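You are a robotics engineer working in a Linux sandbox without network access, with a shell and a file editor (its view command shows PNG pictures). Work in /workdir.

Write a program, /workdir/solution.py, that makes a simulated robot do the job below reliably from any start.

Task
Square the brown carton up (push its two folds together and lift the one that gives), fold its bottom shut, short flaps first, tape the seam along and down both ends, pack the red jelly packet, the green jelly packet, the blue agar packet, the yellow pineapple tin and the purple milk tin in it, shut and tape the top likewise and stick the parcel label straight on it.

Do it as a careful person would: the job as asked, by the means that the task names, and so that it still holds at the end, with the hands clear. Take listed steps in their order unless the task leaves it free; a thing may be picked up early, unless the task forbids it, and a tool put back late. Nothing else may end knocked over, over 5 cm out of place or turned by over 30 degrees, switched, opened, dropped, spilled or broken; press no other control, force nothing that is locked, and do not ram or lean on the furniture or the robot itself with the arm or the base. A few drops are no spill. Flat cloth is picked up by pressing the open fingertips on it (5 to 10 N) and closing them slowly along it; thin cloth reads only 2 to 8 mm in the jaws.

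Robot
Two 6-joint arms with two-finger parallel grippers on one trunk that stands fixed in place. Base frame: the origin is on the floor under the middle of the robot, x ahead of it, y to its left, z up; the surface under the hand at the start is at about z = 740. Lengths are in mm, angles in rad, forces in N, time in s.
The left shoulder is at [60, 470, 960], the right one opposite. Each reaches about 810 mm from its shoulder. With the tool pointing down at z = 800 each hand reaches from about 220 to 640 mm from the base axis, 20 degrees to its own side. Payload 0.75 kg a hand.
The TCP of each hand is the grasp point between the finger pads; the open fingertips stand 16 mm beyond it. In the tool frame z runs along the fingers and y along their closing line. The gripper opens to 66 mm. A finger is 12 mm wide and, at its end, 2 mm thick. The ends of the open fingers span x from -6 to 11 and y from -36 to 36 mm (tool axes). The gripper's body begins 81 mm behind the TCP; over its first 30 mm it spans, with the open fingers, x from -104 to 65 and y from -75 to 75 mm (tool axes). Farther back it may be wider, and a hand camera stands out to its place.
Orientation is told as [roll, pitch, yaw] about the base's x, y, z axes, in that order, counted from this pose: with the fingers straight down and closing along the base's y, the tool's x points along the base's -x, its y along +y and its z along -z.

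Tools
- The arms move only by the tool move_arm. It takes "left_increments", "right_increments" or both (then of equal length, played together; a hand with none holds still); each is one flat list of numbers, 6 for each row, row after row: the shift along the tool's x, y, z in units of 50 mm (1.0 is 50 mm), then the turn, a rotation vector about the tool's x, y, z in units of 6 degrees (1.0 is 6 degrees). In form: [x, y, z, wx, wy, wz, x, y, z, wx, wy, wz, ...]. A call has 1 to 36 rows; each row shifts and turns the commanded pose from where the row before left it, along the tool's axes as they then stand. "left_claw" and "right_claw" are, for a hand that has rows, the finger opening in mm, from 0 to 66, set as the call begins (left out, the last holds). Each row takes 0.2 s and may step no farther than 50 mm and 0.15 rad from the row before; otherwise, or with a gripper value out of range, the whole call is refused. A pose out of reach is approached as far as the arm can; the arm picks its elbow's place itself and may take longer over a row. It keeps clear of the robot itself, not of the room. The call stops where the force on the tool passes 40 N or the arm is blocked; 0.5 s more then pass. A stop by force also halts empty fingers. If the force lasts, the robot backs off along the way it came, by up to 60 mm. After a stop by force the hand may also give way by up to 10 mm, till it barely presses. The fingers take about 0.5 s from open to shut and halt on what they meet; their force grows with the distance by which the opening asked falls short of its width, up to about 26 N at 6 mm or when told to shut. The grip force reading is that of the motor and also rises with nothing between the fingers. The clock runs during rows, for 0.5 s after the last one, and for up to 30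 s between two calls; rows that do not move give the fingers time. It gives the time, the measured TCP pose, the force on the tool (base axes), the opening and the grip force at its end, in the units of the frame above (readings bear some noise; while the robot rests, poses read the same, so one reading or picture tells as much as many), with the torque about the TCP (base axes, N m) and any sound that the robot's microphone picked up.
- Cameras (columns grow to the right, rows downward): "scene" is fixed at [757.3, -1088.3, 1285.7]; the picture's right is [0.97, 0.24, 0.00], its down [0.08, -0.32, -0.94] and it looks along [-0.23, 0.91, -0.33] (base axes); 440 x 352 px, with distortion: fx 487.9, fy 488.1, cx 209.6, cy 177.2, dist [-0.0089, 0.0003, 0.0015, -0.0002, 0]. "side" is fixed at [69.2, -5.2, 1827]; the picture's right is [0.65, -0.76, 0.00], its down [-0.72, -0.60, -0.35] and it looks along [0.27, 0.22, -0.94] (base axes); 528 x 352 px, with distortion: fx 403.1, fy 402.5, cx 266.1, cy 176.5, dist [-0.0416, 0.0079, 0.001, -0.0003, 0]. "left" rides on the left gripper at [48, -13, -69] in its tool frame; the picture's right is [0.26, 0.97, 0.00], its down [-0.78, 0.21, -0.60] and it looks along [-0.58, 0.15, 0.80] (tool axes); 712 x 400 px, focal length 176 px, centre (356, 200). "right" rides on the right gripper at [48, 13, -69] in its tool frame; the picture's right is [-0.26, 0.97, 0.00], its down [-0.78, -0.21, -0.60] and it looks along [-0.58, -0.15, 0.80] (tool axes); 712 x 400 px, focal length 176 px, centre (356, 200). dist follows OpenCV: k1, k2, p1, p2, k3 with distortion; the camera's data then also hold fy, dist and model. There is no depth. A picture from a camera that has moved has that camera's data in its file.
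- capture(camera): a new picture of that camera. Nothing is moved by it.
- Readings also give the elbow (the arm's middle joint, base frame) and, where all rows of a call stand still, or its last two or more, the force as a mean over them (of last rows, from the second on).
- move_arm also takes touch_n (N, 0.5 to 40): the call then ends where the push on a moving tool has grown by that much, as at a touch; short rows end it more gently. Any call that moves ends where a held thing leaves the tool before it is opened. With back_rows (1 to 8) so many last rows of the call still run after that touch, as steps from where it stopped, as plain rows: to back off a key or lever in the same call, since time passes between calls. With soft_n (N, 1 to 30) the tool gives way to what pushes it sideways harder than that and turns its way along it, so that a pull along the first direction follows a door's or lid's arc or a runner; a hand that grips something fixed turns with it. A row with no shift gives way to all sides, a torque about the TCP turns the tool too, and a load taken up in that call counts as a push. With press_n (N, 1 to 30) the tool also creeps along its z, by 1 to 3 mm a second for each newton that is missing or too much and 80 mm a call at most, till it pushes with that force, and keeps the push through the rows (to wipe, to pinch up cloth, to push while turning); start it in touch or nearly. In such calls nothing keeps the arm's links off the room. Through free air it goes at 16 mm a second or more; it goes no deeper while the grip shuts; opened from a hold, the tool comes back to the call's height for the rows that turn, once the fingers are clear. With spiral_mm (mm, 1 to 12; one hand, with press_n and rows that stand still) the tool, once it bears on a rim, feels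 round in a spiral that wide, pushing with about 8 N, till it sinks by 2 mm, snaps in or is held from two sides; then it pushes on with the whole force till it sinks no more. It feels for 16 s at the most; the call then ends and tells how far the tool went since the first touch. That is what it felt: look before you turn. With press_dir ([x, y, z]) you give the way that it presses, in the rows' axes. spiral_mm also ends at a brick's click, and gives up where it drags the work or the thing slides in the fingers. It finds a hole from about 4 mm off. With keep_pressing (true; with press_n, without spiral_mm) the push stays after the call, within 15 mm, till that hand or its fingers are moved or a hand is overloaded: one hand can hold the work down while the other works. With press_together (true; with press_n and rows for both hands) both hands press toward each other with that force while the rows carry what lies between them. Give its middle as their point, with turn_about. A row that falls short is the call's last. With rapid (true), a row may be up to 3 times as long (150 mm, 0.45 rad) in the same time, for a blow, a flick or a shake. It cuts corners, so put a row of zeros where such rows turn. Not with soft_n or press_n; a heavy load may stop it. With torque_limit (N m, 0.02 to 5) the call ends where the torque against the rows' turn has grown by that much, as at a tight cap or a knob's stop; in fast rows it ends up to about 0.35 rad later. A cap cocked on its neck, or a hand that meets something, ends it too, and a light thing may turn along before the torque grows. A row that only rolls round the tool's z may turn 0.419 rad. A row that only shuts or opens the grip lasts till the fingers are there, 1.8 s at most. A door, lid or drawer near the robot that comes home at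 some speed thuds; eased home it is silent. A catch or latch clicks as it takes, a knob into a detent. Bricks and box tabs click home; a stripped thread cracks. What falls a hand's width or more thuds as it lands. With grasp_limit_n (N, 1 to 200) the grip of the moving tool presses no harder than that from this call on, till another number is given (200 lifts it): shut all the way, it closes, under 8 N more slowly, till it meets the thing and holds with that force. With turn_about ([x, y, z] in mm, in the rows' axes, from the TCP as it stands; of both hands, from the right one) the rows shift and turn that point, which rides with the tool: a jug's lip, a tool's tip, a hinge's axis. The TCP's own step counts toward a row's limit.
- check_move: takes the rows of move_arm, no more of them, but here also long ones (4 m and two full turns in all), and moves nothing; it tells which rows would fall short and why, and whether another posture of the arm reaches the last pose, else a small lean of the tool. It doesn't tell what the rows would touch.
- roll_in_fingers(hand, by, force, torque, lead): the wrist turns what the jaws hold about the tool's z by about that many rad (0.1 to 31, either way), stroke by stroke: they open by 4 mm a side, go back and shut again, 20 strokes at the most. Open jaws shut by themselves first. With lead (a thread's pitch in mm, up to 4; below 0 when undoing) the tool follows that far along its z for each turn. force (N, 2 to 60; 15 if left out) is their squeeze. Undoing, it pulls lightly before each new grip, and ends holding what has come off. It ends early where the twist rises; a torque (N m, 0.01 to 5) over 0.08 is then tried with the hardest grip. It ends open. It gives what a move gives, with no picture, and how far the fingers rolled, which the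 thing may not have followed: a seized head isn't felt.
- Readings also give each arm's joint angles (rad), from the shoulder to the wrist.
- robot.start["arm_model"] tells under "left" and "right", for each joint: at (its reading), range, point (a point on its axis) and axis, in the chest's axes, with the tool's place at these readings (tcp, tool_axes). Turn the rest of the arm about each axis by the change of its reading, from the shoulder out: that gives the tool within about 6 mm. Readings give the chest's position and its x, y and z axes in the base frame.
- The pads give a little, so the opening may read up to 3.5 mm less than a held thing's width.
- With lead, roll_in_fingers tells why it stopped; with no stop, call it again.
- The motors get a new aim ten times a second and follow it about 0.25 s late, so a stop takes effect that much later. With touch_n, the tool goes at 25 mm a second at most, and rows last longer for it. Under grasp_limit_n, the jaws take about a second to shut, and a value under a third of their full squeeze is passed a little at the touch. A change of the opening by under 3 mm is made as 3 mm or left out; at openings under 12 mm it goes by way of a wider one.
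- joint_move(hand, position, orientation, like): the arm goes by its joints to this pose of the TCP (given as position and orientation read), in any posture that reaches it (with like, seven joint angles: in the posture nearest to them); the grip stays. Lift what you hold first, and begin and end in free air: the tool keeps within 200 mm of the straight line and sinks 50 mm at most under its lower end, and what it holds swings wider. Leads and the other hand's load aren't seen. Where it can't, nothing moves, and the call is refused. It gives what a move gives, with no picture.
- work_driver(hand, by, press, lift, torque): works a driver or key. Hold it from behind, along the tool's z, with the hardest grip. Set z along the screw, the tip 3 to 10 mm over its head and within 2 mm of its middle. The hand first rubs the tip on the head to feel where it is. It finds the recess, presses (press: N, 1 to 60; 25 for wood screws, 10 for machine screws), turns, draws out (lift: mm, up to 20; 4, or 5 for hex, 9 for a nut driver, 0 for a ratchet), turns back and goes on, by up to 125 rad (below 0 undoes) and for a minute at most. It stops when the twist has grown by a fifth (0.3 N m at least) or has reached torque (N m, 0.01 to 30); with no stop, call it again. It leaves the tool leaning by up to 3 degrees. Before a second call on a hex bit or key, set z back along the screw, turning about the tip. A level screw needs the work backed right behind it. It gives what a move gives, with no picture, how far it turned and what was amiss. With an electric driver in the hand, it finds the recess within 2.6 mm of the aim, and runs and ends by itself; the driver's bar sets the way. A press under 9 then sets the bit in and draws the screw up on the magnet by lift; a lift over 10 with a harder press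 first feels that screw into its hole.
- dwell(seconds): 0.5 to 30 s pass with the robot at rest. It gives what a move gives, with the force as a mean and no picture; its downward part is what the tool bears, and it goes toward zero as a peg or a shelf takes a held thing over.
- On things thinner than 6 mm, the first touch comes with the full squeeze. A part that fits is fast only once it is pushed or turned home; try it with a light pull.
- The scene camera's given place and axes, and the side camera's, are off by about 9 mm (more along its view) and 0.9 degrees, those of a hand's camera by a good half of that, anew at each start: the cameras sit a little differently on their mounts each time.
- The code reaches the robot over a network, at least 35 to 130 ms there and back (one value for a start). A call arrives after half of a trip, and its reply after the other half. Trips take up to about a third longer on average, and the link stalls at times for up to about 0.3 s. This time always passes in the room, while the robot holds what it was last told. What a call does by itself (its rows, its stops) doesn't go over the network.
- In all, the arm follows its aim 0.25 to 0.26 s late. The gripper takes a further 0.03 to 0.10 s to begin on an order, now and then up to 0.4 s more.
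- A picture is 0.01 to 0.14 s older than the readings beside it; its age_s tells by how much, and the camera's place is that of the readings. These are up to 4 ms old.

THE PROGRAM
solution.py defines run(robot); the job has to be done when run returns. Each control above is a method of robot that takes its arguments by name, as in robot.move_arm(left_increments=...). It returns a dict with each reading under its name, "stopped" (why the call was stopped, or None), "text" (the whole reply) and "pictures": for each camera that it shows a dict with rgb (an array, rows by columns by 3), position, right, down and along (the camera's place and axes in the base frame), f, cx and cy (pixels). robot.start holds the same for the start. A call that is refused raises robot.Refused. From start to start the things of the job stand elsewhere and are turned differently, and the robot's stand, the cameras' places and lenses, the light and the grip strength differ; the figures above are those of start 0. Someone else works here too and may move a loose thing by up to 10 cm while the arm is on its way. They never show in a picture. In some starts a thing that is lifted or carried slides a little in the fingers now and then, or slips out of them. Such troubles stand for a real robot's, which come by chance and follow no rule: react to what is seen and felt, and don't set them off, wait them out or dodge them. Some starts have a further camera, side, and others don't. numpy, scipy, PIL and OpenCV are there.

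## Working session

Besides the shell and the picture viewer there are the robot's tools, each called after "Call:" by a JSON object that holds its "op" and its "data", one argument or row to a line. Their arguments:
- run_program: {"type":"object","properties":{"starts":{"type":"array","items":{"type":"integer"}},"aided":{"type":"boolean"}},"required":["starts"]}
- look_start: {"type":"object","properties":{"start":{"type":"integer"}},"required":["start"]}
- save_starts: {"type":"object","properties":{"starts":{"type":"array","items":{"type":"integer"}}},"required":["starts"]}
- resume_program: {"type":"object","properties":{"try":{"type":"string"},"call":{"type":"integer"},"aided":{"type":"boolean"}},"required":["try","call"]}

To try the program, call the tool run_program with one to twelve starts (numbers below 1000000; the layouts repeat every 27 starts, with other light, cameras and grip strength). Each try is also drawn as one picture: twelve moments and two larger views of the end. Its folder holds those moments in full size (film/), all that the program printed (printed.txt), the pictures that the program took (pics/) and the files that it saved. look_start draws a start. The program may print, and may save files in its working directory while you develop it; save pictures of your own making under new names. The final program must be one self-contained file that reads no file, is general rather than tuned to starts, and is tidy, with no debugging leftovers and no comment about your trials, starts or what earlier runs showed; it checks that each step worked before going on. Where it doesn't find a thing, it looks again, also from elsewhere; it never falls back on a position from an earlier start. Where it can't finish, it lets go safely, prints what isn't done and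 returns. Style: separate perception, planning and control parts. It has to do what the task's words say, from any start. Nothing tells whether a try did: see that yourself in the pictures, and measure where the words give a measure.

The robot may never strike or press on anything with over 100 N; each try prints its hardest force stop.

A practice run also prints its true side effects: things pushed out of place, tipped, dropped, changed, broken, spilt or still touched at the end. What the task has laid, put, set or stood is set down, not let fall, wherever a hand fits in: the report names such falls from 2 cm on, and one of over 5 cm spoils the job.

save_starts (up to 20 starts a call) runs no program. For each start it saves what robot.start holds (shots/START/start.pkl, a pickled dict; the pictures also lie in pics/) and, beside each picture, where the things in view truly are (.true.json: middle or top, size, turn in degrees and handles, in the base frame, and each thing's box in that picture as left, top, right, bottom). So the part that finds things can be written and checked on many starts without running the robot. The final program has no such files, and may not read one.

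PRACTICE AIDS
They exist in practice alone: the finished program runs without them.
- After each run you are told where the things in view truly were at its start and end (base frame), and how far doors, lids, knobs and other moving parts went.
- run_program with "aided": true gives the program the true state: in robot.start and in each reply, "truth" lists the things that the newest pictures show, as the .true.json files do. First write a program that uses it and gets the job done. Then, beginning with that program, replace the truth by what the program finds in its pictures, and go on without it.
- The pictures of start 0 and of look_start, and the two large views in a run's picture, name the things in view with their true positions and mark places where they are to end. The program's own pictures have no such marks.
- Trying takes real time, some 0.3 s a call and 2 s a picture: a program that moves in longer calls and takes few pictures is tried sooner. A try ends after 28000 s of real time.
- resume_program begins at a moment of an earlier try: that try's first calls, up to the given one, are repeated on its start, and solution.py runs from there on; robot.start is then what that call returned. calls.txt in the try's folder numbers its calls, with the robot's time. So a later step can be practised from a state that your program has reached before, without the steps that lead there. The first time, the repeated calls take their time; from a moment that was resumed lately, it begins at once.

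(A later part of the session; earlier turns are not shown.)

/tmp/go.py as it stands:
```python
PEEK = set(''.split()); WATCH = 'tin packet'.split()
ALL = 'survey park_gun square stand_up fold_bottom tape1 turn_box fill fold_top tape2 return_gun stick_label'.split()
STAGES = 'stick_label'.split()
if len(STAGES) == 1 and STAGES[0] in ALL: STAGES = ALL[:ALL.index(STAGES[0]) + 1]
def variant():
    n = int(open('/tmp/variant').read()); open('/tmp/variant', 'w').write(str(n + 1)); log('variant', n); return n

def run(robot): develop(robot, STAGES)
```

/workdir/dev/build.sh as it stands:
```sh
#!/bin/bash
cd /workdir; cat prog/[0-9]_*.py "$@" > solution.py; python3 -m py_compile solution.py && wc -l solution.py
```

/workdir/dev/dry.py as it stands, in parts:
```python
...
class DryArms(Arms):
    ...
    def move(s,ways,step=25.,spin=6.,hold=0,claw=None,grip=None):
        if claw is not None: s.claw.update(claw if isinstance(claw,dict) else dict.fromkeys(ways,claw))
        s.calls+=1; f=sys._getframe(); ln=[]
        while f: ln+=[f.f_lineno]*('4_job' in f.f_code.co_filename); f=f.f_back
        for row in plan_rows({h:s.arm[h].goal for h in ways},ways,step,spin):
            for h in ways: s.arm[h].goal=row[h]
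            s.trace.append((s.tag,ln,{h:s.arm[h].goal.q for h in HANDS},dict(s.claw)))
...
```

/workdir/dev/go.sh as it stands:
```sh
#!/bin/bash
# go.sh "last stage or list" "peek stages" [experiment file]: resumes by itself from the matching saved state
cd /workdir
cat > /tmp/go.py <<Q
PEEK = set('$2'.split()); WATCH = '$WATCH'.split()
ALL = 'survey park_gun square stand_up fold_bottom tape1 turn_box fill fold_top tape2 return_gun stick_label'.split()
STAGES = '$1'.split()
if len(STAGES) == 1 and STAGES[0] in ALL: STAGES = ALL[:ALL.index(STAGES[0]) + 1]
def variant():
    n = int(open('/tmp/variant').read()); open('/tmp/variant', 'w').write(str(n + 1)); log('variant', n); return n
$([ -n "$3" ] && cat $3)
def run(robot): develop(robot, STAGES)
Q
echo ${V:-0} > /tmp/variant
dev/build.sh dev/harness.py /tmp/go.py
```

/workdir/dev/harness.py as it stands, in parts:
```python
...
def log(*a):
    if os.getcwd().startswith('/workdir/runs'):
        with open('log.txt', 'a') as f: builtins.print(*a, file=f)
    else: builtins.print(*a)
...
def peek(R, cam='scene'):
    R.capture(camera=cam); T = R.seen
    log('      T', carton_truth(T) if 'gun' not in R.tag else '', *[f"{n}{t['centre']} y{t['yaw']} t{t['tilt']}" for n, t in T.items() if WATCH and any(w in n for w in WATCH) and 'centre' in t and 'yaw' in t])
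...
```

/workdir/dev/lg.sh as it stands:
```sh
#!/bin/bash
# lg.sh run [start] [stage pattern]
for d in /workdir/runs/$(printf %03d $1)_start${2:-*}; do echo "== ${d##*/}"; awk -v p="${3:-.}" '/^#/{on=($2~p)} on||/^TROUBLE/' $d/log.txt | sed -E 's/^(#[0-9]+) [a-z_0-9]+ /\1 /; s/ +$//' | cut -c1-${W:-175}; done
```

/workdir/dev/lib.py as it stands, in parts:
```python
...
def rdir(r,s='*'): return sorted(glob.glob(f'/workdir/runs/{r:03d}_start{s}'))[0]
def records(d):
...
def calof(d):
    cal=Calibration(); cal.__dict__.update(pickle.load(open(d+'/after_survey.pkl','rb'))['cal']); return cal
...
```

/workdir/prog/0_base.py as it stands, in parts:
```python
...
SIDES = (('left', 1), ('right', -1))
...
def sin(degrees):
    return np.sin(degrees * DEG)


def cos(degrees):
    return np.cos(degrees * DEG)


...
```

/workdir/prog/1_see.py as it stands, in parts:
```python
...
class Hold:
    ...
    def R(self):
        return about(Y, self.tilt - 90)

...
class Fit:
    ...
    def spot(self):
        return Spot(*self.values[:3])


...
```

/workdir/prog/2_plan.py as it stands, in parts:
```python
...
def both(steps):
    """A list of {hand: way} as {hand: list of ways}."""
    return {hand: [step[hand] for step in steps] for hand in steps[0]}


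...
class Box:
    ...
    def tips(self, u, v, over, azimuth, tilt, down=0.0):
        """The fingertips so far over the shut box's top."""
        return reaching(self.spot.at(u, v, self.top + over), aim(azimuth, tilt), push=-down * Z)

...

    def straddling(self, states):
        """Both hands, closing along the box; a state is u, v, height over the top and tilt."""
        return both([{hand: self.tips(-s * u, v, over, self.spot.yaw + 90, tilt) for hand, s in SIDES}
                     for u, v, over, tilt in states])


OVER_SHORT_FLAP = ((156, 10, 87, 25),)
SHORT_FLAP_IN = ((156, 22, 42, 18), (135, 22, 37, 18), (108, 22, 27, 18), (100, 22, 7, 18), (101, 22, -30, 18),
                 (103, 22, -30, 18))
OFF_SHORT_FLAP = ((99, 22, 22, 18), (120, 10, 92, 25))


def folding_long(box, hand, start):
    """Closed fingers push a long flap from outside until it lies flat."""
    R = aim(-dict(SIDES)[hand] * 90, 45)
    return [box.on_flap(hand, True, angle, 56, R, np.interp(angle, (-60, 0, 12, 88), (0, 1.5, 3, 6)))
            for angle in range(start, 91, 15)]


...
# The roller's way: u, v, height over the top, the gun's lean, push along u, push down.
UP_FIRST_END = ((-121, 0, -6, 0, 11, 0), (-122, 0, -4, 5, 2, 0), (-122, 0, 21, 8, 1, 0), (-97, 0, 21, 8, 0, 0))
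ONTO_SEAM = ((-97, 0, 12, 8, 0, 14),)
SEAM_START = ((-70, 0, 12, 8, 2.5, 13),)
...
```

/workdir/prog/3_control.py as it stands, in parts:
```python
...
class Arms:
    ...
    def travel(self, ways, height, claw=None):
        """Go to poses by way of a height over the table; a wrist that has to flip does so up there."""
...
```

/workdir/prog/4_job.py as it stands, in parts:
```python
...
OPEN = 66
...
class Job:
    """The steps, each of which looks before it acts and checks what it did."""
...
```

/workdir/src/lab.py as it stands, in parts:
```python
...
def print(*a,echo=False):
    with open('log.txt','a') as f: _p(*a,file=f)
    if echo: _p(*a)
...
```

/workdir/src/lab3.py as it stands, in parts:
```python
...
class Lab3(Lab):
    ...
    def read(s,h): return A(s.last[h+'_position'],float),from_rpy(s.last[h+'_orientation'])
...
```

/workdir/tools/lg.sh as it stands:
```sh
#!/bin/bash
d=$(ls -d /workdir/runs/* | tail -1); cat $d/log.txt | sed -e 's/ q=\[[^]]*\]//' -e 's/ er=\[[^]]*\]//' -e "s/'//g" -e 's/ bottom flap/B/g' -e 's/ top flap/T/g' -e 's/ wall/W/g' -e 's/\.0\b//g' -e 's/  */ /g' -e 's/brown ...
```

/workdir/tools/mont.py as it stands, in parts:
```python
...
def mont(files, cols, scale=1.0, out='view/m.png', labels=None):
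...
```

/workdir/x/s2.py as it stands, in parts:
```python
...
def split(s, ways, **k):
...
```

```bash
cd /workdir && ls runs/102_start166/film runs/102_start185/film | head -40; sed -n '92,98p' runs/102_start166/calls.txt | cut -c1-200;  sed -n '124,130p' runs/102_start185/calls.txt | cut -c1-200; cat tools/mont.py
```

```text
runs/102_start166/film:
00_0s.png
01_22s.png
02_44s.png
03_71s.png
04_91s.png
05_113s.png
06_127s.png
07_155s.png
08_186s.png
09_230s.png
10_279s.png
11_304s.png

runs/102_start185/film:
00_0s.png
01_22s.png
02_44s.png
03_77s.png
04_98s.png
05_121s.png
06_144s.png
07_171s.png
08_214s.png
09_274s.png
10_329s.png
11_358s.png
92 186.0 s capture
93 190.3 s move_arm
94 194.2 s move_arm
95 201.4 s move_arm
96 203.2 s move_arm
97 205.6 s move_arm
98 209.8 s move_arm
124 267.4 s move_arm
125 273.6 s move_arm
126 276.0 s move_arm
127 281.4 s move_arm
128 283.0 s move_arm
129 284.3 s move_arm
130 288.5 s move_arm
import sys, numpy as np, cv2
def mont(files, cols, scale=1.0, out='view/m.png', labels=None):
    ims=[cv2.imread(f) if isinstance(f,str) else f for f in files]
    ims=[cv2.resize(i,None,fx=scale,fy=scale,interpolation=cv2.INTER_CUBIC if scale>1 else cv2.INTER_AREA) for i in ims]
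    h=max(i.shape[0] for i in ims); w=max(i.shape[1] for i in ims)
    rows=(len(ims)+cols-1)//cols
    M=np.zeros((rows*h,cols*w,3),np.uint8)
    for k,i in enumerate(ims):
        r,c=divmod(k,cols); M[r*h:r*h+i.shape[0],c*w:c*w+i.shape[1]]=i
        lab=labels[k] if labels else (files[k].split('/')[-1] if isinstance(files[k],str) else str(k))
        cv2.putText(M,lab,(c*w+3,r*h+12),cv2.FONT_HERSHEY_SIMPLEX,0.42,(0,255,255),1)
    cv2.imwrite(out,M)
if __name__=='__main__':
    mont(sys.argv[4:],int(sys.argv[2]),float(sys.argv[3]),sys.argv[1])
```

```bash
cd /workdir && cat > /tmp/e2.py <<'E'
def probe(self):
    arms = self.arms; R = arms.robot
    arms.travel({hand: ways[0] for hand, ways in self.box.straddling(OVER_SHORT_FLAP).items()}, 255, claw=OPEN)
    for st in SHORT_FLAP_IN:
        arms.move(self.box.straddling([st]), step=12); peek(R); R.capture(camera='right')
Job.probe = probe
E
dev/go.sh "stand_up probe" "" /tmp/e2.py
```

```text
2408 solution.py
```

Call:
{"op": "resume_program", "data": {
  "try": "102_start166",
  "call": 92,
  "aided": true
}}

```text
start 166: the program ran to its end; ended at 198 s after 19 calls; force stops 0; side effects: pc carton left bottom is still touched; pc carton right bottom is still touched; picture: runs/103_start166/film.png
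truly, at the start (base frame, mm): brown carton middle [482.0, -19.0, 742.0], turned -80.0 degrees; red jelly packet middle [306.0, 181.0, 755.0], turned -79.0 degrees; brown carton inside top [443.0, -26.0, 818.0], turned -80.0 degrees; green jelly packet middle [397.0, 225.0, 755.0], turned -103.0 degrees; blue agar packet middle [428.0, 332.0, 752.0], turned -68.0 degrees; yellow pineapple tin middle [312.0, 337.0, 758.0], turned -91.0 degrees; purple milk tin middle [370.0, -501.0, 757.0], turned -76.0 degrees; parcel label middle [577.0, 294.0, 815.0], turned -110.0 degrees; brown carton front bottom flap middle [399.0, -33.0, 742.0], turned to 0.0 degrees (shut 90.0, open 0.0); brown carton left bottom flap middle [398.0, -3.0, 748.0], turned to 0.0 degrees (shut 90.0, open 0.0); brown carton back bottom flap middle [424.0, -181.0, 751.0], turned to 0.0 degrees (shut 90.0, open 0.0); brown carton right bottom flap middle [433.0, -210.0, 744.0], turned to -0.0 degrees (shut 90.0, open 0.0); brown carton left wall middle [477.0, 11.0, 748.0], turned to 2.0 degrees (shut 90.0, open 0.0); brown carton back wall middle [507.0, -167.0, 751.0], turned to 178.0 degrees (shut 90.0, open 0.0); label feeder middle [602.0, 286.0, 777.0], turned -110.0 degrees; brown carton left top flap middle [556.0, 24.0, 748.0], turned to 0.0 degrees (shut 90.0, open 0.0)
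truly, at the end (base frame, mm): brown carton middle [349.0, -50.0, 861.0], turned -47.0 degrees; red jelly packet middle [306.0, 181.0, 755.0], turned -79.0 degrees; brown carton inside top [405.0, 3.0, 901.0], turned -47.0 degrees; green jelly packet middle [397.0, 225.0, 755.0], turned -103.0 degrees; blue agar packet middle [428.0, 332.0, 752.0], turned -68.0 degrees; yellow pineapple tin middle [312.0, 337.0, 758.0], turned -91.0 degrees; purple milk tin middle [370.0, -501.0, 757.0], turned -76.0 degrees; parcel label middle [577.0, 294.0, 815.0], turned -110.0 degrees; brown carton right bottom flap middle [459.0, -54.0, 881.0], turned to 126.1 degrees (shut 90.0, open 0.0); brown carton left bottom flap middle [353.0, 56.0, 879.0], turned to 128.6 degrees (shut 90.0, open 0.0); brown carton right wall middle [480.0, -77.0, 861.0], turned to 87.9 degrees (shut 90.0, open 0.0); brown carton left wall middle [334.0, 79.0, 861.0], turned to 87.9 degrees (shut 90.0, open 0.0); brown carton right top flap middle [480.0, -77.0, 782.0], turned to -0.0 degrees (shut 90.0, open 0.0); brown carton left top flap middle [334.0, 79.0, 782.0], turned to 0.0 degrees (shut 90.0, open 0.0); brown carton back wall middle [465.0, 51.0, 861.0], turned to 92.1 degrees (shut 90.0, open 0.0); brown carton back bottom flap middle [465.0, 52.0, 945.0], turned to -1.5 degrees (shut 90.0, open 0.0)
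truly, parts that move: brown carton front bottom flap turns from 90 (shut) to 0 (open) degrees: 0 at the start, -3.2 to 3.7 on the way, -3.2 at the end; brown carton left bottom flap turns from 90 (shut) to 0 (open) degrees: 0 at the start, -0.7 to 128.7 on the way, 128.6 at the end; brown carton back bottom flap turns from 90 (shut) to 0 (open) degrees: 0 at the start, -1.5 to 0.4 on the way, -1.5 at the end; brown carton right bottom flap turns from 90 (shut) to 0 (open) degrees: -0 at the start, -0.8 to 126.1 on the way, 126.1 at the end; brown carton left wall turns from 90 (shut) to 0 (open) degrees: 2 at the start, 2 to 135 on the way, 87.9 at the end; brown carton back wall turns from 90 (shut) to 0 (open) degrees: 178 at the start, 45 to 178 on the way, 92.1 at the end; brown carton left top flap turns from 90 (shut) to 0 (open) degrees: 0 at the start, 0 to 0 on the way, 0 at the end; brown carton back top flap turns from 90 (shut) to 0 (open) degrees: 0 at the start, 0 to 1.1 on the way, 1.1 at the end
probe 111;
```

```bash
cd /workdir && dev/lg.sh 103; ls runs/103*/pics | tail -30
```

```text
== 103_start166
#93 l [302 118 1009] e[1 1 -1] F[-4 8 -3] g66/0 | r [513 -114 1011] e[1 0 1] F[-8 -6 -3] g66/0
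#94 l [311 127 967] e[0 2 2] F[ 5 -10 1] g66/0 | r [524 -107 965] e[2 -3 0] F[-10 -9 -2] g66/0
      T [347.0, -51.0, 861.0] y-46 t90 sh 89 b:1,1,0,-1 t:?,-0,?,0
#97 l [322 111 961] e[-3 1 1] F[-5 8 2] g65/0 | r [517 -98 960] e[ 9 -10 0] F[13 8 4] g66/0
      T [347.0, -50.0, 861.0] y-46 t90 sh 88 b:1,10,0,16 t:?,-0,?,?
#100 l [340 92 952] e[-4 2 2] F[-8 10 2] g65/0 | r [507 -86 954] e[17 -17 4] F[11 5 6] g65/0
      T [347.0, -50.0, 861.0] y-46 t90 sh 86 b:-0,26,0,40 t:?,?,?,0
#103 l [348 85 938] e[-1 0 7] F[-7 9 9] g65/0 | r [510 -83 944] e[25 -21 13] F[8 -2 13] g65/0
      T [349.0, -49.0, 861.0] y-46 t90 sh 86 b:-3,38,-0,66 t:?,?,?,0
#106 l [350 86 897] e[2 0 3] F[1 -2 7] g66/0 | r [489 -63 898] e[4 0 5] F[1 1 7] g66/0
      T [349.0, -50.0, 861.0] y-47 t90 sh 88 b:?,123,-2,126 t:?,-0,?,0
#109 l [349 87 895] e[2 0 2] F[ 7 -12 1] g66/1 | r [487 -63 896] e[1 2 2] F[3 3 6] g66/0
      T [349.0, -50.0, 861.0] y-47 t90 sh 88 b:?,126,-2,129 t:?,-0,?,0
DONE probe 111 [349.0, -50.0, 861.0] y-47 t90 sh 88 b:-3,126,-2,129 t:?,-0,?,0
116_right.json
116_right.png
119_scene.json
119_scene.png
120_right.json
120_right.png
122_scene.json
122_scene.png
123_right.json
123_right.png
125_scene.json
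125_scene.png
126_right.json
126_right.png
128_scene.json
128_scene.png
129_right.json
129_right.png
131_scene.json
131_scene.png
132_right.json
132_right.png
134_scene.json
134_scene.png
135_right.json
135_right.png
```

```bash
cd /workdir && cat > dev/tapestat.py <<'E'
import re,glob,sys,numpy as np
U=np.array([np.cos(np.radians(-48)),np.sin(np.radians(-48)),0]); V=np.array([-U[1],U[0],0])
for d in sorted(sum([glob.glob(f'/workdir/runs/{int(r):03d}_*') for r in sys.argv[1:]],[])):
    L=open(d+'/log.txt').read().split('\n'); hold=''
    for i,l in enumerate(L):
        if 'fit gun [' in l: hold=l.split('[')[1].split(']')[0]
        if re.match(r'#\d+ tape\d l ',l) and 'card' in L[i-1] and '|' not in l and re.match(r'#\d+ tape\d l ',L[i+1]) and re.match(r'#\d+ tape\d r ',L[i+2]):
            out=[]
            for m in L[i+1:i+17]:
                g=re.match(r'#\d+ tape\d (.) \[.*?\] e\[(.*?)\] F\[(.*?)\] g\S+ ?(\w*)',m)
                if not g: break
                e=np.array(g[2].split(),float)
                if g[1]=='r': out.append(f'{e@U:3.0f},{e@V:2.0f},{e[2]:3.0f}'+(g[4][:1] or ' '))
            print(d[-3:],l.split()[1][-1],hold,'|'.join(out[1:9]))
E
python3 dev/tapestat.py 97 102
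```

```text
135 1 52 44 40  21,10, -2 |  1, 2, -4r|  4,-1,  5r|  6,-2,  5r| 11,-2, -6r|  4,-2, -4 |  6, 0,  2 |  2, 1, -3s
135 2 52 44 40  13, 6,  0r| -0, 1, -2r|  0,-1,  4r|  5,-0,  5r| 11,-2, -6r| -4, 1, -2s| -1, 2,  2r|  3, 3, -2s
136 1 52 46 40  19, 6, -1 | -3,-0, -3r|  0,-4,  2r|  4,-2,  4r| 10,-2, -7r|  0,-1, -3r|  2,-1,  0 |  1, 1, -6s
136 2 52 45 39  13, 4, -2r| -3,-2, -6r| -2,-2,  3r|  1,-1,  3r|  8,-3, -6r| -4,-2, -2s| -1,-0,  1r| -1, 2, -3s
137 1 52 47 41  21, 8,  1 | -1, 1, -3r|  1,-1, -1r|  6,-1,  1r| 11,-3, -7r|  0, 0, -1 | -1, 1,  3 |  2, 2, -2s
137 2 52 48 42  19, 9, -2r|  1, 4, -2r|  1, 1,  6r|  5, 2,  6r| 11,-0, -4r| -3, 1, -1s| -0, 3,  3r|  2, 4, -1s
138 1 51 46 41  20, 7,  1 | -1,-0, -2r| -1,-4,  1r|  4,-2,  2r|  9,-2, -6r|  2,-2,  0 |  4,-1,  4 | -1, 1, -3s
138 2 49 44 42  14, 5,  2r| -2, 1,  1r| -1,-2,  1 |  4,-2,  3r| 10,-2, -5r| -4,-0,  1r| -4,-0,  5 |  1,-1,  1s
141 1 52 49 36  22, 8,  1 | -1,-1, -4r|  1,-3,  4 |  5,-3,  4 |  9,-2,-11 | -4,-2, -8 |  0,-1,  3 |  1,-1, -3 
141 1 52 52 34  24, 8,  2 |  0, 0, -3r|  2,-3,  3 |  3,-3,  4 | 12,-4,-10 | -8, 0, -5 | -2,-2,  0 |  2,-1, -4 
141 1 52 49 36  25, 8,  1 |  1, 1, -1r|  3,-3,  3r|  5,-2,  3r| 10,-2, -9r| -2,-2, -3 |  4,-2,  3 |  2,-1, -3s
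141 2 52 47 39  -3,-1,-24 
143 1 53 46 38  24, 9,  2 |  1, 1, -3r|  2,-3,  5r|  4,-3,  6r| 11,-3, -7r|  2,-2, -2 |  5,-0,  1 | -1, 1, -2s
145 1 52 42 38  24,10,  0 |  1, 4, -1r|  2,-1,  7r|  5,-0,  6r| 11,-1, -9r| -6, 1, -2 |  2, 1,  3 | -1, 1, -2s
145 2 53 43 37  25,11, -1r|  1, 2, -2r|  1, 1,  6r|  2,-1,  5r| 11,-2, -7r| -7, 2,  0r| -1, 2,  5 |  3, 2,  0s
146 1 52 43 40  20, 9, -1 | -2, 2, -3r| -1,-1,  5r|  4, 0,  5r|  8,-0, -7r| -6, 0, -2 |  1, 2,  3 |  1, 3, -3s
146 2 52 43 41  20, 7, -3r| -1, 1, -3r| -1,-1,  5r|  4,-1,  5r| 10,-2, -6r| -6, 0, -2s| -2, 1,  4 |  1, 2,  2s
147 1 53 42 40  20, 5,  3 |  0,-3, -1r|  4,-6,  7r|  5,-5,  7r| 12,-5, -5r|  2,-4,  0 |  5,-3,  4 |  2,-3, -1s
147 2 52 43 39  15, 4,  2r| -1,-0, -2r| -1,-1,  6r|  3,-1,  6r| 10,-2, -6r
147 2 52 42 39  17, 6, -1r| -1, 1, -3r| -1,-0,  6r|  4,-1,  6r|  9,-2, -5r
147 2 52 41 41  18, 8,  1r| -1, 1, -2r| -7,-9,-26r|-16,-11,-33 |  9,-4,-18 |-42,11, 10 |-26, 1, -3 |  1, 0, -2 
148 1 52 47 40  24,10,  1 | -1, 1, -1r| -1,-2,  3r|  5,-0,  3r| 11,-2, -8r| -9, 2, -2 | -2, 1,  4 |  1,-1, -1s
148 2 52 46 40  25,10,  2r| -1,-1,  0r| -1,-3,  3r|  6,-2,  3r| 10,-2, -8r|-11, 1, -3r| -6, 3,  5 |  1, 2, -1s
156 1 52 47 35  18, 5,  1 |  0,-1, -1r|  2,-3,  8r|  4,-3,  7r| 12,-4, -7r|  4,-2,  0 |  4,-1,  4 |  1, 0, -5s
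156 2 52 41 40  12, 9, -2r| -2, 3,  0r| -1,-0,  7r|  3, 1,  8r|  8,-0, -7r| -1,-0, -2s|  1, 2,  4r|  3, 4, -1s
161 1 51 46 40  23,11, -1 |  0, 0, -3r|  0,-1,  5r|  4, 0,  5r| 11,-2,-10r|-11, 3, -3 | -1, 1,  3 | -1, 1, -3s
161 2 51 44 41  26,11,  0r|  1, 2, -1r|  0,-1,  6r|  5,-2,  5r| 11,-2, -8r| -9, 3, -1r| -3, 3,  4 |  1, 1,  0s
167 1 50 49 39  19, 6, -1 |  1, 0, -2r|  3,-3,  3r|  5,-3,  2r| 10,-4, -8r| -2,-2, -2r| -1,-0,  3 |  1,-1, -2s
167 2 50 48 39  15, 5, -1r| -1,-0, -2r|  0,-3,  2r|  6,-2,  3r|  9,-5, -6r| -4,-3, -3r| -3,-2,  4 |  2,-2,  0s
169 1 53 46 39  24,10,  0 | -1,-1, -3r|  1,-5,  6r|  5,-2,  6r|  9,-4, -9r| -7,-0, -5 | -1,-1,  2 |  1,-1, -3s
169 2 53 44 40  24, 7, -1r| -1,-2, -2r|  0,-4,  7r|  5,-3,  6r|  8,-5, -8r| -9,-3, -3r| -2,-2,  4 |  1,-1, -2s
172 1 52 41 38  20, 7,  1 | -1,-0,  0r|  0,-3,  9r|  2,-3, 10r|  9,-4, -6r| -1,-1, -1 |  4,-1,  4 | -1, 1,  1s
172 2 53 42 37  17, 7, -1r| -0, 3, -1r|  0, 0,  5r|  4,-1,  6r|  9,-2, -6r| -4, 1, -2s| -1, 2,  5r|  1, 2,  0s
178 1 52 46 38  18, 9,  1 | -4, 2, -3r|  0,-1,  5r|  4,-1,  5r|  9,-2, -7r| -1,-1, -1r|  1, 2,  3 | -0, 1, -2s
178 2 52 46 39  14, 5, -1r|  2, 2,  0r|  2, 2,  4r|  3, 2,  4r|  9,-1, -5r| -2,-1, -2r| -2, 3,  5 |  1, 3, -3s
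179 1 51 45 39  20, 6,  2 | -0, 1, -1r|  2,-3,  5r|  6,-3,  4r| 11,-1, -7r| -1,-1, -3 |  2, 1,  2 |  1, 1, -2s
179 2 51 47 38  17, 7,  0r| -1,-0, -2r| -1,-2,  5r|  5,-3,  4r|  9,-2, -5r| -2,-1, -3s| -1, 1,  3r|  0,-1, -2s
180 1 51 48 39  22, 8,  1 | -1, 1, -3r|  1,-3,  3r|  4,-2,  3r|  9,-2, -7r| -6, 1, -2 |  0, 0,  1 |  1, 2, -1s
180 2 50 48 39  21, 8,  1r| -3, 1, -4r| -1,-1,  3r|  4, 0,  3r|  8,-2, -7r| -9, 1, -1s| -4, 1,  2r| -0, 1, -2s
181 1 52 49 39  19, 7,  3 | -1, 1, -2r|  2,-3,  2r|  6,-1,  1r| 12,-3, -8r| -3,-2, -3r| -1,-0,  0 |  3, 0, -2s
181 2 51 46 40  17, 7,  1r| -1, 2,  0r| -1,-1,  2r|  6, 1,  3r| 11,-2, -5r| -4, 1,  0r| -3, 3,  4 |  2, 2,  0s
184 1 52 46 39  22, 8,  2 |  1, 1, -1r|  3,-1,  4r|  7,-1,  4r| 11,-2, -7r| -1,-1, -1 | -0, 1,  4 |  3, 2,  1s
184 2 51 47 38  16, 6,  0r|  1,-1,  0r|  1,-2,  4r|  8,-0,  3r|  9,-3, -6r| -4,-2, -4s| -2,-1,  3r|  3, 0, -2s
185 1 53 46 42  23, 9,  1 | -6,-2, -2r|-10,-8,-18 |-16,-6,-35 | 14,-4,-16 |-38, 9, 10 |-22, 1, -5 |  2,-1, -4 
186 1 52 46 39  17, 7,  0 | -2, 1, -2r|  1,-2,  4r|  1,-1,  3r|  8,-2, -6r| -1,-1, -1 |  1, 1,  3 | -1, 1, -2s
186 2 52 46 39  14, 6, -2r| -1, 1, -3r| -2,-1,  3r|  3, 0,  3r|  9,-1, -8r| -3,-0, -3r| -2, 2,  4 |  2, 2, -2s
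187 1 51 44 40  19, 8,  1 | -1, 1, -2r|  1,-3,  4r|  5,-2,  4r| 11,-2, -6r| -2,-1, -2 |  0, 0,  2 | -0, 1, -3s
187 2 51 46 39  17, 6, -1r| -3,-2,  1r| -2,-2, 10r|  2,-3, 12r|  9,-2, -6r| -1,-1,  0s|  4,-1,  3 |  1, 1, -1s
```

```bash
cd /workdir && python3 - <<'E'
s=open('prog/2_plan.py').read()
a=s.index("    def straddling("); b=s.index("def folding_long")
s=s[:a]+'''    def straddling(self, states):
        """Both hands, closing along the box; a state is u, v, height over the top, tilt and push inward."""
        return both([{hand: replace(self.tips(-s * u, v, over, self.spot.yaw + 90, tilt), push=s * force * self.spot.U)
                      for hand, s in SIDES} for u, v, over, tilt, force in states])


OVER_SHORT_FLAP = ((156, 10, 87, 25, 0),)
SHORT_FLAP_IN = ((156, 22, 42, 18, 0), (135, 22, 39, 18, 3), (108, 22, 34, 18, 4), (98, 22, 24, 18, 4),
                 (100, 22, 7, 18, 2.5), (101, 22, -30, 18, 0), (103, 22, -30, 18, 0))
OFF_SHORT_FLAP = ((99, 22, 22, 18, 0), (120, 10, 92, 25, 0))


'''+s[b:]
s=s.replace("(-122, 0, 21, 8, 1, 0), (-97, 0, 21, 8, 0, 0))","(-122, 0, 21, 8, 1, 0), (-88, 0, 21, 8, 0.5, 0))")
s=s.replace("ONTO_SEAM = ((-97, 0, 12, 8, 0, 14),)","ONTO_SEAM = ((-88, 0, 12, 8, 0.5, 14),)")
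open('prog/2_plan.py','w').write(s)
E
dev/go.sh "stand_up probe" "" /tmp/e2.py
```

```text
2408 solution.py
```

Call:
{"op": "resume_program", "data": {
  "try": "102_start166",
  "call": 92,
  "aided": true
}}

```text
start 166: the program ran to its end; ended at 199 s after 22 calls; force stops 0; side effects: pc carton left bottom is still touched; pc carton right bottom is still touched; picture: runs/104_start166/film.png
truly, at the start (base frame, mm): brown carton middle [482.0, -19.0, 742.0], turned -80.0 degrees; red jelly packet middle [306.0, 181.0, 755.0], turned -79.0 degrees; brown carton inside top [443.0, -26.0, 818.0], turned -80.0 degrees; green jelly packet middle [397.0, 225.0, 755.0], turned -103.0 degrees; blue agar packet middle [428.0, 332.0, 752.0], turned -68.0 degrees; yellow pineapple tin middle [312.0, 337.0, 758.0], turned -91.0 degrees; purple milk tin middle [370.0, -501.0, 757.0], turned -76.0 degrees; parcel label middle [577.0, 294.0, 815.0], turned -110.0 degrees; brown carton front bottom flap middle [399.0, -33.0, 742.0], turned to 0.0 degrees (shut 90.0, open 0.0); brown carton left bottom flap middle [398.0, -3.0, 748.0], turned to 0.0 degrees (shut 90.0, open 0.0); brown carton back bottom flap middle [424.0, -181.0, 751.0], turned to 0.0 degrees (shut 90.0, open 0.0); brown carton right bottom flap middle [433.0, -210.0, 744.0], turned to -0.0 degrees (shut 90.0, open 0.0); brown carton left wall middle [477.0, 11.0, 748.0], turned to 2.0 degrees (shut 90.0, open 0.0); brown carton back wall middle [507.0, -167.0, 751.0], turned to 178.0 degrees (shut 90.0, open 0.0); label feeder middle [602.0, 286.0, 777.0], turned -110.0 degrees; brown carton left top flap middle [556.0, 24.0, 748.0], turned to 0.0 degrees (shut 90.0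, open 0.0)
truly, at the end (base frame, mm): brown carton middle [348.0, -49.0, 861.0], turned -46.0 degrees; red jelly packet middle [306.0, 181.0, 755.0], turned -79.0 degrees; brown carton inside top [403.0, 4.0, 901.0], turned -46.0 degrees; green jelly packet middle [397.0, 225.0, 755.0], turned -103.0 degrees; blue agar packet middle [428.0, 332.0, 752.0], turned -68.0 degrees; yellow pineapple tin middle [312.0, 337.0, 758.0], turned -91.0 degrees; purple milk tin middle [370.0, -501.0, 757.0], turned -76.0 degrees; parcel label middle [577.0, 294.0, 815.0], turned -110.0 degrees; brown carton right bottom flap middle [459.0, -52.0, 881.0], turned to 125.3 degrees (shut 90.0, open 0.0); brown carton left bottom flap middle [352.0, 56.0, 880.0], turned to 127.5 degrees (shut 90.0, open 0.0); brown carton right wall middle [479.0, -76.0, 861.0], turned to 87.4 degrees (shut 90.0, open 0.0); brown carton left wall middle [332.0, 79.0, 861.0], turned to 87.4 degrees (shut 90.0, open 0.0); brown carton left top flap middle [332.0, 79.0, 782.0], turned to 0.0 degrees (shut 90.0, open 0.0); brown carton right top flap middle [479.0, -76.0, 782.0], turned to -0.0 degrees (shut 90.0, open 0.0); brown carton back wall middle [463.0, 52.0, 861.0], turned to 92.6 degrees (shut 90.0, open 0.0); brown carton back bottom flap middle [464.0, 53.0, 945.0], turned to -1.5 degrees (shut 90.0, open 0.0)
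truly, parts that move: brown carton front bottom flap turns from 90 (shut) to 0 (open) degrees: 0 at the start, -1.6 to 1.1 on the way, -1.6 at the end; brown carton left bottom flap turns from 90 (shut) to 0 (open) degrees: 0 at the start, -0.7 to 127.5 on the way, 127.5 at the end; brown carton back bottom flap turns from 90 (shut) to 0 (open) degrees: 0 at the start, -1.6 to 0.4 on the way, -1.5 at the end; brown carton right bottom flap turns from 90 (shut) to 0 (open) degrees: -0 at the start, -0 to 125.3 on the way, 125.3 at the end; brown carton left wall turns from 90 (shut) to 0 (open) degrees: 2 at the start, 2 to 89.3 on the way, 87.4 at the end; brown carton back wall turns from 90 (shut) to 0 (open) degrees: 178 at the start, 90.7 to 178 on the way, 92.6 at the end; brown carton left top flap turns from 90 (shut) to 0 (open) degrees: 0 at the start, 0 to 0 on the way, 0 at the end; brown carton right wall turns from 90 (shut) to 0 (open) degrees: 89.3 at the start, 86.6 to 89.3 on the way, 87.4 at the end
probe 114;
```

```bash
cd /workdir && dev/lg.sh 104; dev/go.sh tape1 ""
```

```text
== 104_start166
#93 l [301 117 1011] e[0 1 1] F[-3 6 -2] g66/0 | r [513 -114 1011] e[1 0 1] F[-9 -6 -2] g66/0
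#94 l [311 128 966] e[0 2 1] F[5 -8 0] g66/0 | r [524 -107 965] e[2 -3 -1] F[-11 -10 -3] g66/0
      T [347.0, -51.0, 861.0] y-46 t90 sh 89 b:1,1,0,-1 t:?,-0,?,0
#97 l [325 111 965] e[-1 1 2] F[-6 9 1] g65/0 | r [511 -91 963] e[3 -2 1] F[13 7 4] g65/0
      T [347.0, -51.0, 861.0] y-46 t90 sh 89 b:1,16,0,16 t:?,-0,?,?
#100 l [341 92 957] e[-3 2 -1] F[-9 13 0] g65/0 | r [502 -81 961] e[12 -12 3] F[14 4 2] g65/0
      T [348.0, -51.0, 861.0] y-46 t90 sh 87 b:1,29,0,38 t:?,?,?,0
#103 l [349 84 949] e[-2 0 2] F[-8 11 2] g65/0 | r [498 -75 955] e[15 -14 8] F[6 -4 4] g65/0
      T [348.0, -51.0, 861.0] y-46 t90 sh 87 b:-0,42,0,55 t:?,?,?,0
#106 l [351 83 935] e[2 -1 5] F[3 -5 8] g66/1 | r [490 -64 937] e[6 -1 7] F[4 0 8] g66/0
      T [348.0, -49.0, 861.0] y-46 t90 sh 87 b:-2,72,-2,72 t:?,?,?,0
#109 l [351 86 896] e[2 0 3] F[1 -2 6] g66/0 | r [488 -63 899] e[3 1 5] F[0 1 6] g66/0
      T [348.0, -49.0, 861.0] y-46 t90 sh 87 b:?,124,-2,125 t:?,-0,?,0
#112 l [350 87 895] e[3 0 1] F[ 6 -10 0] g66/1 | r [487 -62 897] e[1 3 3] F[0 2 5] g66/0
      T [348.0, -49.0, 861.0] y-46 t90 sh 87 b:?,125,-2,128 t:?,-0,?,0
DONE probe 114 [348.0, -49.0, 861.0] y-46 t90 sh 87 b:-2,125,-2,128 t:?,-0,?,0
2403 solution.py
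```

Call:
{"op": "resume_program", "data": {
  "try": "102_start185",
  "call": 109,
  "aided": true
}}

```text
start 185: the program ran to its end; ended at 342 s after 40 calls; force stops 0; side effects: none; picture: runs/105_start185/film.png
truly, at the start (base frame, mm): brown carton middle [428.0, 70.0, 742.0], turned -86.0 degrees; red jelly packet middle [303.0, 331.0, 755.0], turned -79.0 degrees; brown carton inside top [388.0, 67.0, 818.0], turned -86.0 degrees; green jelly packet middle [401.0, 318.0, 755.0], turned -86.0 degrees; blue agar packet middle [438.0, 423.0, 752.0], turned -76.0 degrees; yellow pineapple tin middle [339.0, 432.0, 758.0], turned -76.0 degrees; purple milk tin middle [405.0, -394.0, 757.0], turned -80.0 degrees; parcel label middle [567.0, 345.0, 815.0], turned -89.0 degrees; label feeder middle [593.0, 345.0, 777.0], turned -89.0 degrees; brown carton left wall middle [425.0, 100.0, 748.0], turned to 2.0 degrees (shut 90.0, open 0.0); brown carton left bottom flap middle [346.0, 94.0, 748.0], turned to 0.0 degrees (shut 90.0, open 0.0); brown carton left top flap middle [505.0, 105.0, 748.0], turned to 0.0 degrees (shut 90.0, open 0.0); brown carton front bottom flap middle [344.0, 64.0, 742.0], turned to 0.0 degrees (shut 90.0, open 0.0); brown carton front top flap middle [511.0, 76.0, 742.0], turned to 0.0 degrees (shut 90.0, open 0.0); red tape gun middle [471.0, -268.0, 769.0], turned 7.0 degrees
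truly, at the end (base frame, mm): brown carton middle [346.0, -52.0, 861.0], turned -50.0 degrees; red jelly packet middle [303.0, 331.0, 755.0], turned -79.0 degrees; brown carton inside top [405.0, -2.0, 901.0], turned -50.0 degrees; green jelly packet middle [401.0, 318.0, 755.0], turned -86.0 degrees; blue agar packet middle [438.0, 423.0, 752.0], turned -76.0 degrees; yellow pineapple tin middle [339.0, 432.0, 758.0], turned -76.0 degrees; purple milk tin middle [405.0, -394.0, 757.0], turned -80.0 degrees; parcel label middle [567.0, 345.0, 815.0], turned -89.0 degrees; brown carton right bottom flap middle [453.0, -56.0, 899.0], turned to 95.7 degrees (shut 90.0, open 0.0); brown carton left bottom flap middle [361.0, 47.0, 897.0], turned to 99.6 degrees (shut 90.0, open 0.0); brown carton left wall middle [338.0, 77.0, 861.0], turned to 87.5 degrees (shut 90.0, open 0.0); brown carton right wall middle [476.0, -86.0, 861.0], turned to 87.5 degrees (shut 90.0, open 0.0); brown carton front bottom flap middle [375.0, -27.0, 907.0], turned to 90.6 degrees (shut 90.0, open 0.0); brown carton back bottom flap middle [438.0, 18.0, 907.0], turned to 90.5 degrees (shut 90.0, open 0.0); brown carton left top flap middle [338.0, 77.0, 782.0], turned to 0.0 degrees (shut 90.0, open 0.0); brown carton right top flap middle [476.0, -86.0, 782.0], turned to -0.0 degrees (shut 90.0, open 0.0)
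truly, parts that move: brown carton left wall turns from 90 (shut) to 0 (open) degrees: 2 at the start, 2 to 135 on the way, 87.5 at the end; brown carton left bottom flap turns from 90 (shut) to 0 (open) degrees: 0 at the start, -0.5 to 172 on the way, 99.6 at the end; brown carton left top flap turns from 90 (shut) to 0 (open) degrees: 0 at the start, 0 to 0 on the way, 0 at the end; brown carton front bottom flap turns from 90 (shut) to 0 (open) degrees: 0 at the start, -1.5 to 90.6 on the way, 90.6 at the end; brown carton front top flap turns from 90 (shut) to 0 (open) degrees: 0 at the start, -3.6 to 8.8 on the way, 1.7 at the end; brown carton back wall turns from 90 (shut) to 0 (open) degrees: 178 at the start, 45 to 178 on the way, 92.5 at the end; brown carton back bottom flap turns from 90 (shut) to 0 (open) degrees: 0 at the start, -1.5 to 90.5 on the way, 90.5 at the end; brown carton back top flap turns from 90 (shut) to 0 (open) degrees: 0 at the start, -0.2 to 5.3 on the way, -0.2 at the end
tape1 149;
```

```bash
cd /workdir && python3 dev/tapestat.py 105; python3 - <<'E'
exec(open('/workdir/dev/lib.py').read())
ims=[]
for d in (rdir(105),rdir(102,167)):
    rs=[r for r in records(d) if r['tag']=='tape1'][-2:]
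    ims+=[cv2.imread(r['file'])[40:260,210:500] for r in rs]
mont(ims,2,2.2)
E
```

```text
185 1 53 47 43  22, 8,  1 |  1,-1,  5r|  5,-3, 13r|  4,-4, 13r| 12,-3, -6r|  7,-4, -2 | 11,-2,  5 |  4,-1, -4s
```

View /workdir/view/m.png

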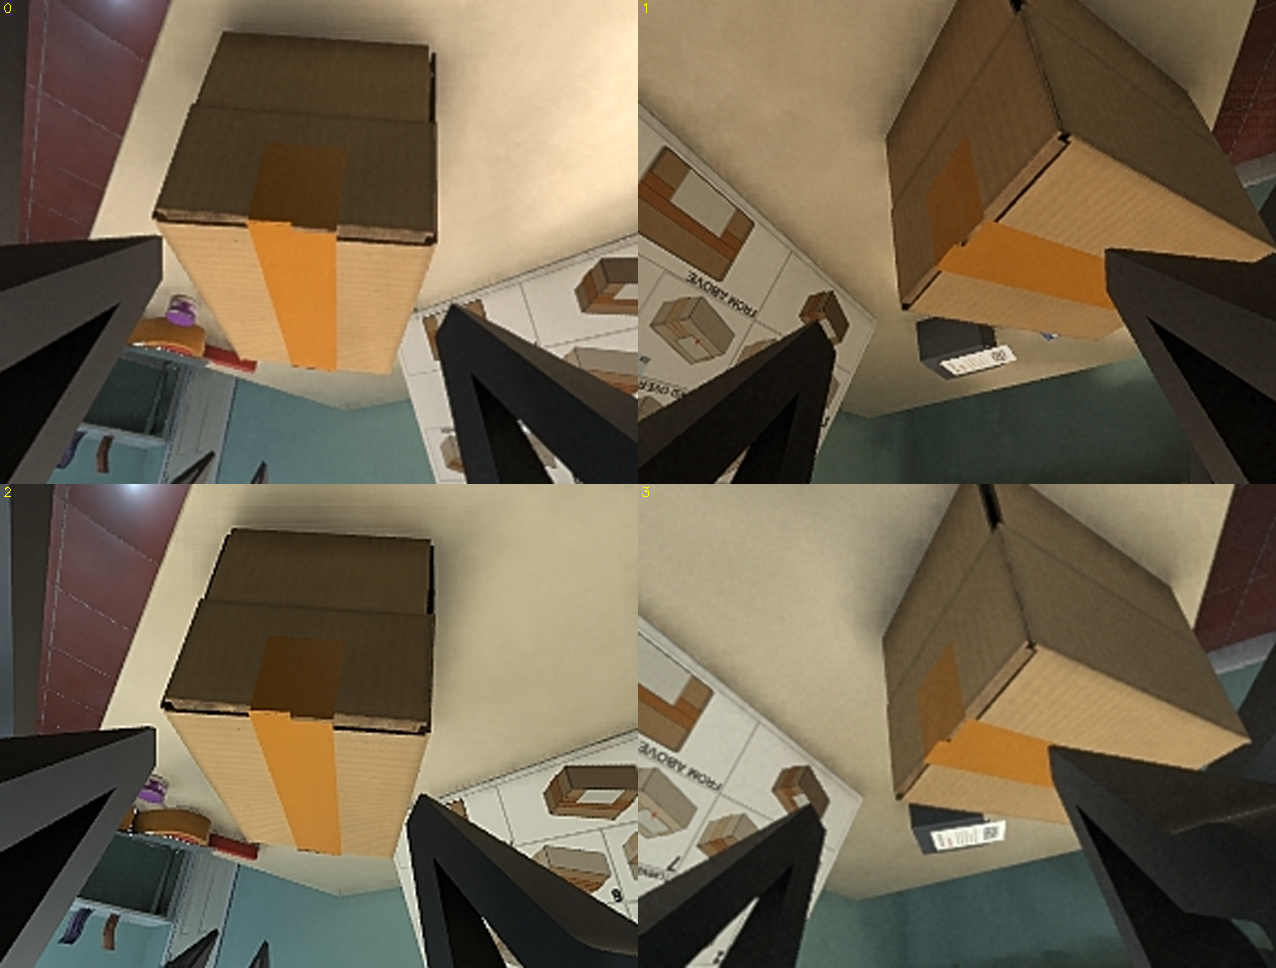

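```bash
cd /workdir && python3 - <<'E'
s=open('prog/2_plan.py').read()
s=s.replace("(-122, 0, 21, 8, 1, 0), (-88, 0, 21, 8, 0.5, 0))","(-122, 0, 28, 8, 1, 0), (-90, 0, 28, 8, 0.5, 0))")
s=s.replace("ONTO_SEAM = ((-88,","ONTO_SEAM = ((-90,")
s=s.replace("""(108, 22, 34, 18, 4), (98, 22, 24, 18, 4),
                 (100, 22, 7, 18, 2.5)""","""(108, 22, 34, 18, 5.5), (98, 22, 24, 18, 5.5),
                 (100, 22, 7, 18, 3)""")
open('prog/2_plan.py','w').write(s)
E
export W=130; dev/lg.sh 102 172 fill | grep -B6 -A22 STOP | grep -v -E "fit card|^#1(8[7-9]|9[01]) "; dev/lg.sh 102 184 fill | grep -B5 -A14 STOP | grep -E "fit [yp]|STOP"; dev/lg.sh 102 184 "tape2|return" | grep -B2 -A42 STOP | grep -v -E "^#3(4[5-9]|5)"; dev/lg.sh 102 179 tape1 | head -34 | grep -E "gun|STOP"; dev/lg.sh 102 187 tape1 | grep gun
```

```text
#181 l [351 256 843] e[1 3 -1] F[1 -2 4] g66/0
   fit red [349 212 -86] m0.89 n93 s0.5
#183 l [362 248 811] e[0 1 -2] F[-3 1 3] g62/0
#184 l [349 214 771] e[1 2 -2] F[-5 3 4] g62/0
#185 l [350 213 771] e[1 2 -2] F[-2 2 4] g55/8
#186 l [361 244 842] e[ 1 1 -113] F[-3 1 0] g32/0  STOP stopped in row 4 (left hand): the held thing left the tool; the commanded 
   LETGO Stopped('stopped in row 4 (left hand): the held thing left the tool; the commanded pose is now the m
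#192 l [368 128 1005] e[-3 -1 -2] F[-2 2 2] g66/0
   CHECK shows_in_box False
#194 l [347 252 842] e[1 0 -2] F[1 -1 4] g66/0
   fit red [343 209 -85] m0.93 n92 s0.5
#196 l [331 252 812] e[0 0 -1] F[1 0 3] g60/0
#197 l [342 219 770] e[0 0 -1] F[-4 3 3] g60/0
#198 l [343 219 771] e[1 -1 -1] F[-3 2 4] g52/8
#199 l [335 250 954] e[2 1 -1] F[1 0 -5] g52/8
#200 r [384 -223 1081] e[-1 1 1] F[2 0 4] g66/0
#202 l [462 -13 838] e[-2 0 -1] F[1 -2 2] g50/8
#203 l [464 -14 792] e[0 -1 3] F[-3 4 6] g50/9
#204 l [464 -12 786] e[-1 1 -3] F[-4 6 2] g56/1
#205 l [463 -13 932] e[-1 0 2] F[2 -2 -5] g56/0
#206 l [370 129 1008] e[0 0 1] F[6 -6 1] g66/0
#208 l [462 235 843] e[0 1 -1] F[0 0 4] g66/0
   fit yellow [310 333   0] m1.00 n36 s10.0
#258 l [309 342 878] e[ 0 2 -77] F[-2 0 0] g24/0  STOP stopped in row 5 (left hand): the held thing left the tool; the commanded p
   fit yellow [300 339   0] m1.00 n36 s10.0
#342 l [380 53 908] e[1 -1 1] F[0 -1 -6] g66/0
#343 r [417 -635 963] e[5 -6 12] F[1 -1 10] g34/31
#344 r [517 -630 867] e[-28 -1 94] F[-4 2 -1] g22/0  STOP stopped in row 10 (right hand): the held thing left the tool; the comman
   LETGO Stopped('stopped in row 10 (right hand): the held thing left the tool; the commanded pose is now the
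   fit taped card [404  20 -50  93  88  90  86  93] m0.93 n298 s0.4
DONE tape2 361 [462.0, 74.0, 787.0] y-50 t90 sh 87 b:90,90,90,90 t:90,90,90,90
#362 l [419 379 1065] e[0 1 0] F[-6 1 -4] g66/0
#363 r [579 -631 857] e[-1 -2 -2] F[0 0 4] g66/0
   fit gun None
   fit gun None
#365 r [508 -631 908] e[-2 -2 -1] F[0 0 4] g66/0
   fit gun [ 529 -579   42] m0.66 n69 s0.6
   fit gun [ 382 -712   42] m0.83 n57 s1.1
#367 r [451 -648 858] e[-2 0 -1] F[1 -1 3] g66/0
   fit gun None
   fit gun [ 382 -711   42] m0.79 n52 s1.1
#369 r [448 -651 818] e[-1 0 0] F[2 0 3] g54/0
#370 r [447 -651 772] e[-2 0 -1] F[1 0 3] g51/0
#371 r [447 -651 771] e[-2 0 -2] F[2 0 3] g22/12
#372 r [352 -737 976] e[0 1 -4] F[1 -1 -8] g22/12
#373 r [351 -738 976] e[-1 0 -3] F[0 -1 -9] g22/30
#374 r [351 -738 1032] e[-1 0 -2] F[1 -1 -8] g22/30
#375 r [491 -379 985] e[1 1 3] F[1 0 0] g22/30
#376 r [365 -397 783] e[1 0 3] F[-9 -2 14] g22/11
#377 r [364 -397 780] e[1 0 -1] F[-3 -1 3] g55/0
#378 r [362 -397 840] e[-2 0 0] F[-1 1 -5] g55/0
#379 r [380 -395 859] e[1 0 0] F[1 0 3] g66/0
   fit gun [ 429 -388    8] m0.81 n77 s0.6
#381 r [354 -398 858] e[0 1 -1] F[1 1 4] g66/0
   fit gun [ 429 -388    8] m0.72 n84 s0.5
#383 r [421 -378 1065] e[1 0 0] F[-3 -1 -1] g66/0
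DONE return_gun 383 [462.0, 74.0, 787.0] y-50 t90 sh 87 b:90,90,90,90 t:90,90,90,90
   fit gun None
   fit gun [ 459 -436    1] m0.92 n55 s0.8
#117 r [522 -434 790] e[4 1 17] F[4 0 -5] g51/0  STOP stopped in row 5 (right hand): the force on the tool passed its limit at 40 
   fit gun None
   fit gun [ 462 -436    2] m0.93 n56 s0.8
   fit gun [51 45 39] m0.96 n96 s0.8
   fit gun None
   fit gun [ 467 -621    1] m0.93 n56 s0.8
   fit gun [47 39 51] m0.87 n95 s0.8
   LETGO Mishap('the gun lies badly in the fingers')
   fit gun None
   fit gun [ 476 -621    0] m0.97 n58 s0.8
   fit gun [51 44 40] m0.92 n104 s0.8
```

```bash
cd /workdir && export W=130; dev/lg.sh 102 184 "tape2" | sed -n '5,33p'; python3 - <<'E'
exec(open('/workdir/dev/lib.py').read())
d=rdir(102,179); cal=calof(d); ims=[]
for r in records(d):
    t=r['seen'].get('red tape gun')
    if t and r['tag'] in('park_gun','tape1') and r['cam']=='right' and t['centre'][2]<780:
        print(r['n'],t['centre'],t['yaw'],t['tilt'])
        if r['tag']=='tape1' and len(ims)<1: ims.append(cv2.imread(r['file']))
cv2.imwrite('view/m.png',cv2.resize(ims[0],None,fx=1.5,fy=1.5))
E
dev/lg.sh 102 179 tape1 | head -8;  sed -n '117p' runs/102_start179/calls.txt
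```

```text
#315 r [540 -636 818] e[0 -3 0] F[12 -4 -2] g54/0
#316 r [540 -635 772] e[-1 -1 -1] F[3 0 3] g51/0
#317 r [539 -633 771] e[-1 1 -2] F[-3 1 3] g22/12
#318 r [470 -637 913] e[-1 -2 -3] F[9 -4 -4] g22/11
#319 r [469 -636 914] e[-1 -2 -3] F[10 -4 -3] g22/31
#320 r [407 -636 947] e[-1 0 -4] F[8 -4 -4] g22/30
#321 r [397 -243 1017] e[-1 -1 2] F[-5 -2 -5] g22/30
#322 l [360 -24 1076] e[0 -1 2] F[-5 6 -1] g66/0
   fit gun [51 47 38] m0.93 n100 s0.9
#324 l [367 136 999] e[0 0 -2] F[6 -7 -1] g66/0
   fit card [405  17 -50  92  51  89  53  85] m0.99 n235 s0.7
#326 l [421 1 934] e[-1 -1 0] F[-7 7 -1] g66/0
#327 l [429 6 849] e[0 0 0] F[-4 3 20] g66/0
#328 r [300 151 985] e[4 -1 4] F[-3 -13 -5] g22/30
#329 r [317 138 980] e[15 -8 0] F[-6 1 -3] g24/31 rip
#330 r [343 97 1062] e[0 -1 0] F[5 17 -3] g22/30 rip, snap, rip, rip
#331 r [342 96 1057] e[-1 -2 4] F[2 6 14] g22/30 rip
#332 r [365 71 1057] e[5 -6 3] F[1 9 10] g22/29 rip
#333 l [486 108 935] e[1 -1 0] F[11 -4 -2] g66/0
#335 r [553 -154 1008] e[4 -9 -6] F[-9 -2 2] g23/31 rip
#336 l [380 55 862] e[0 0 0] F[1 0 3] g66/0
#337 l [378 56 850] e[-1 1 1] F[0 2 28] g66/0
#339 r [597 -205 880] e[-4 2 -4] F[-5 -7 2] g22/31 snap, rip
#340 r [541 -137 969] e[-2 1 3] F[12 0 -6] g22/31 rip
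#341 r [482 -221 1077] e[2 -2 -2] F[9 4 -5] g22/31 snap
#342 l [380 53 908] e[1 -1 1] F[0 -1 -6] g66/0
#343 r [417 -635 963] e[5 -6 12] F[1 -1 10] g34/31
#344 r [517 -630 867] e[-28 -1 94] F[-4 2 -1] g22/0  STOP stopped in row 10 (right hand): the held thing left the tool; the comman
   LETGO Stopped('stopped in row 10 (right hand): the held thing left the tool; the commanded pose is now the
38 [460.0, -165.0, 769.0] 10.0 0
50 [470.0, -420.0, 767.0] -179.0 176
52 [470.0, -420.0, 767.0] -179.0 176
115 [470.0, -420.0, 767.0] -179.0 176
133 [473.0, -421.0, 767.0] -178.0 176
== 102_start179
#114 r [550 -441 856] e[-4 -6 -3] F[1 -1 4] g66/0
   fit gun None
   fit gun [ 459 -436    1] m0.92 n55 s0.8
#116 r [517 -438 817] e[-2 -3 -1] F[9 0 -4] g54/0
#117 r [522 -434 790] e[4 1 17] F[4 0 -5] g51/0  STOP stopped in row 5 (right hand): the force on the tool passed its limit at 40 
   LETGO Stopped('stopped in row 5 (right hand): the force on the tool passed its limit at 40 N (the readings
#118 l [366 117 1071] e[0 0 0] F[-4 3 -3] g66/0 | r [521 -434 791] e[-1 1 1] F[3 0 -4] g66/0
117 247.4 s move_arm
```

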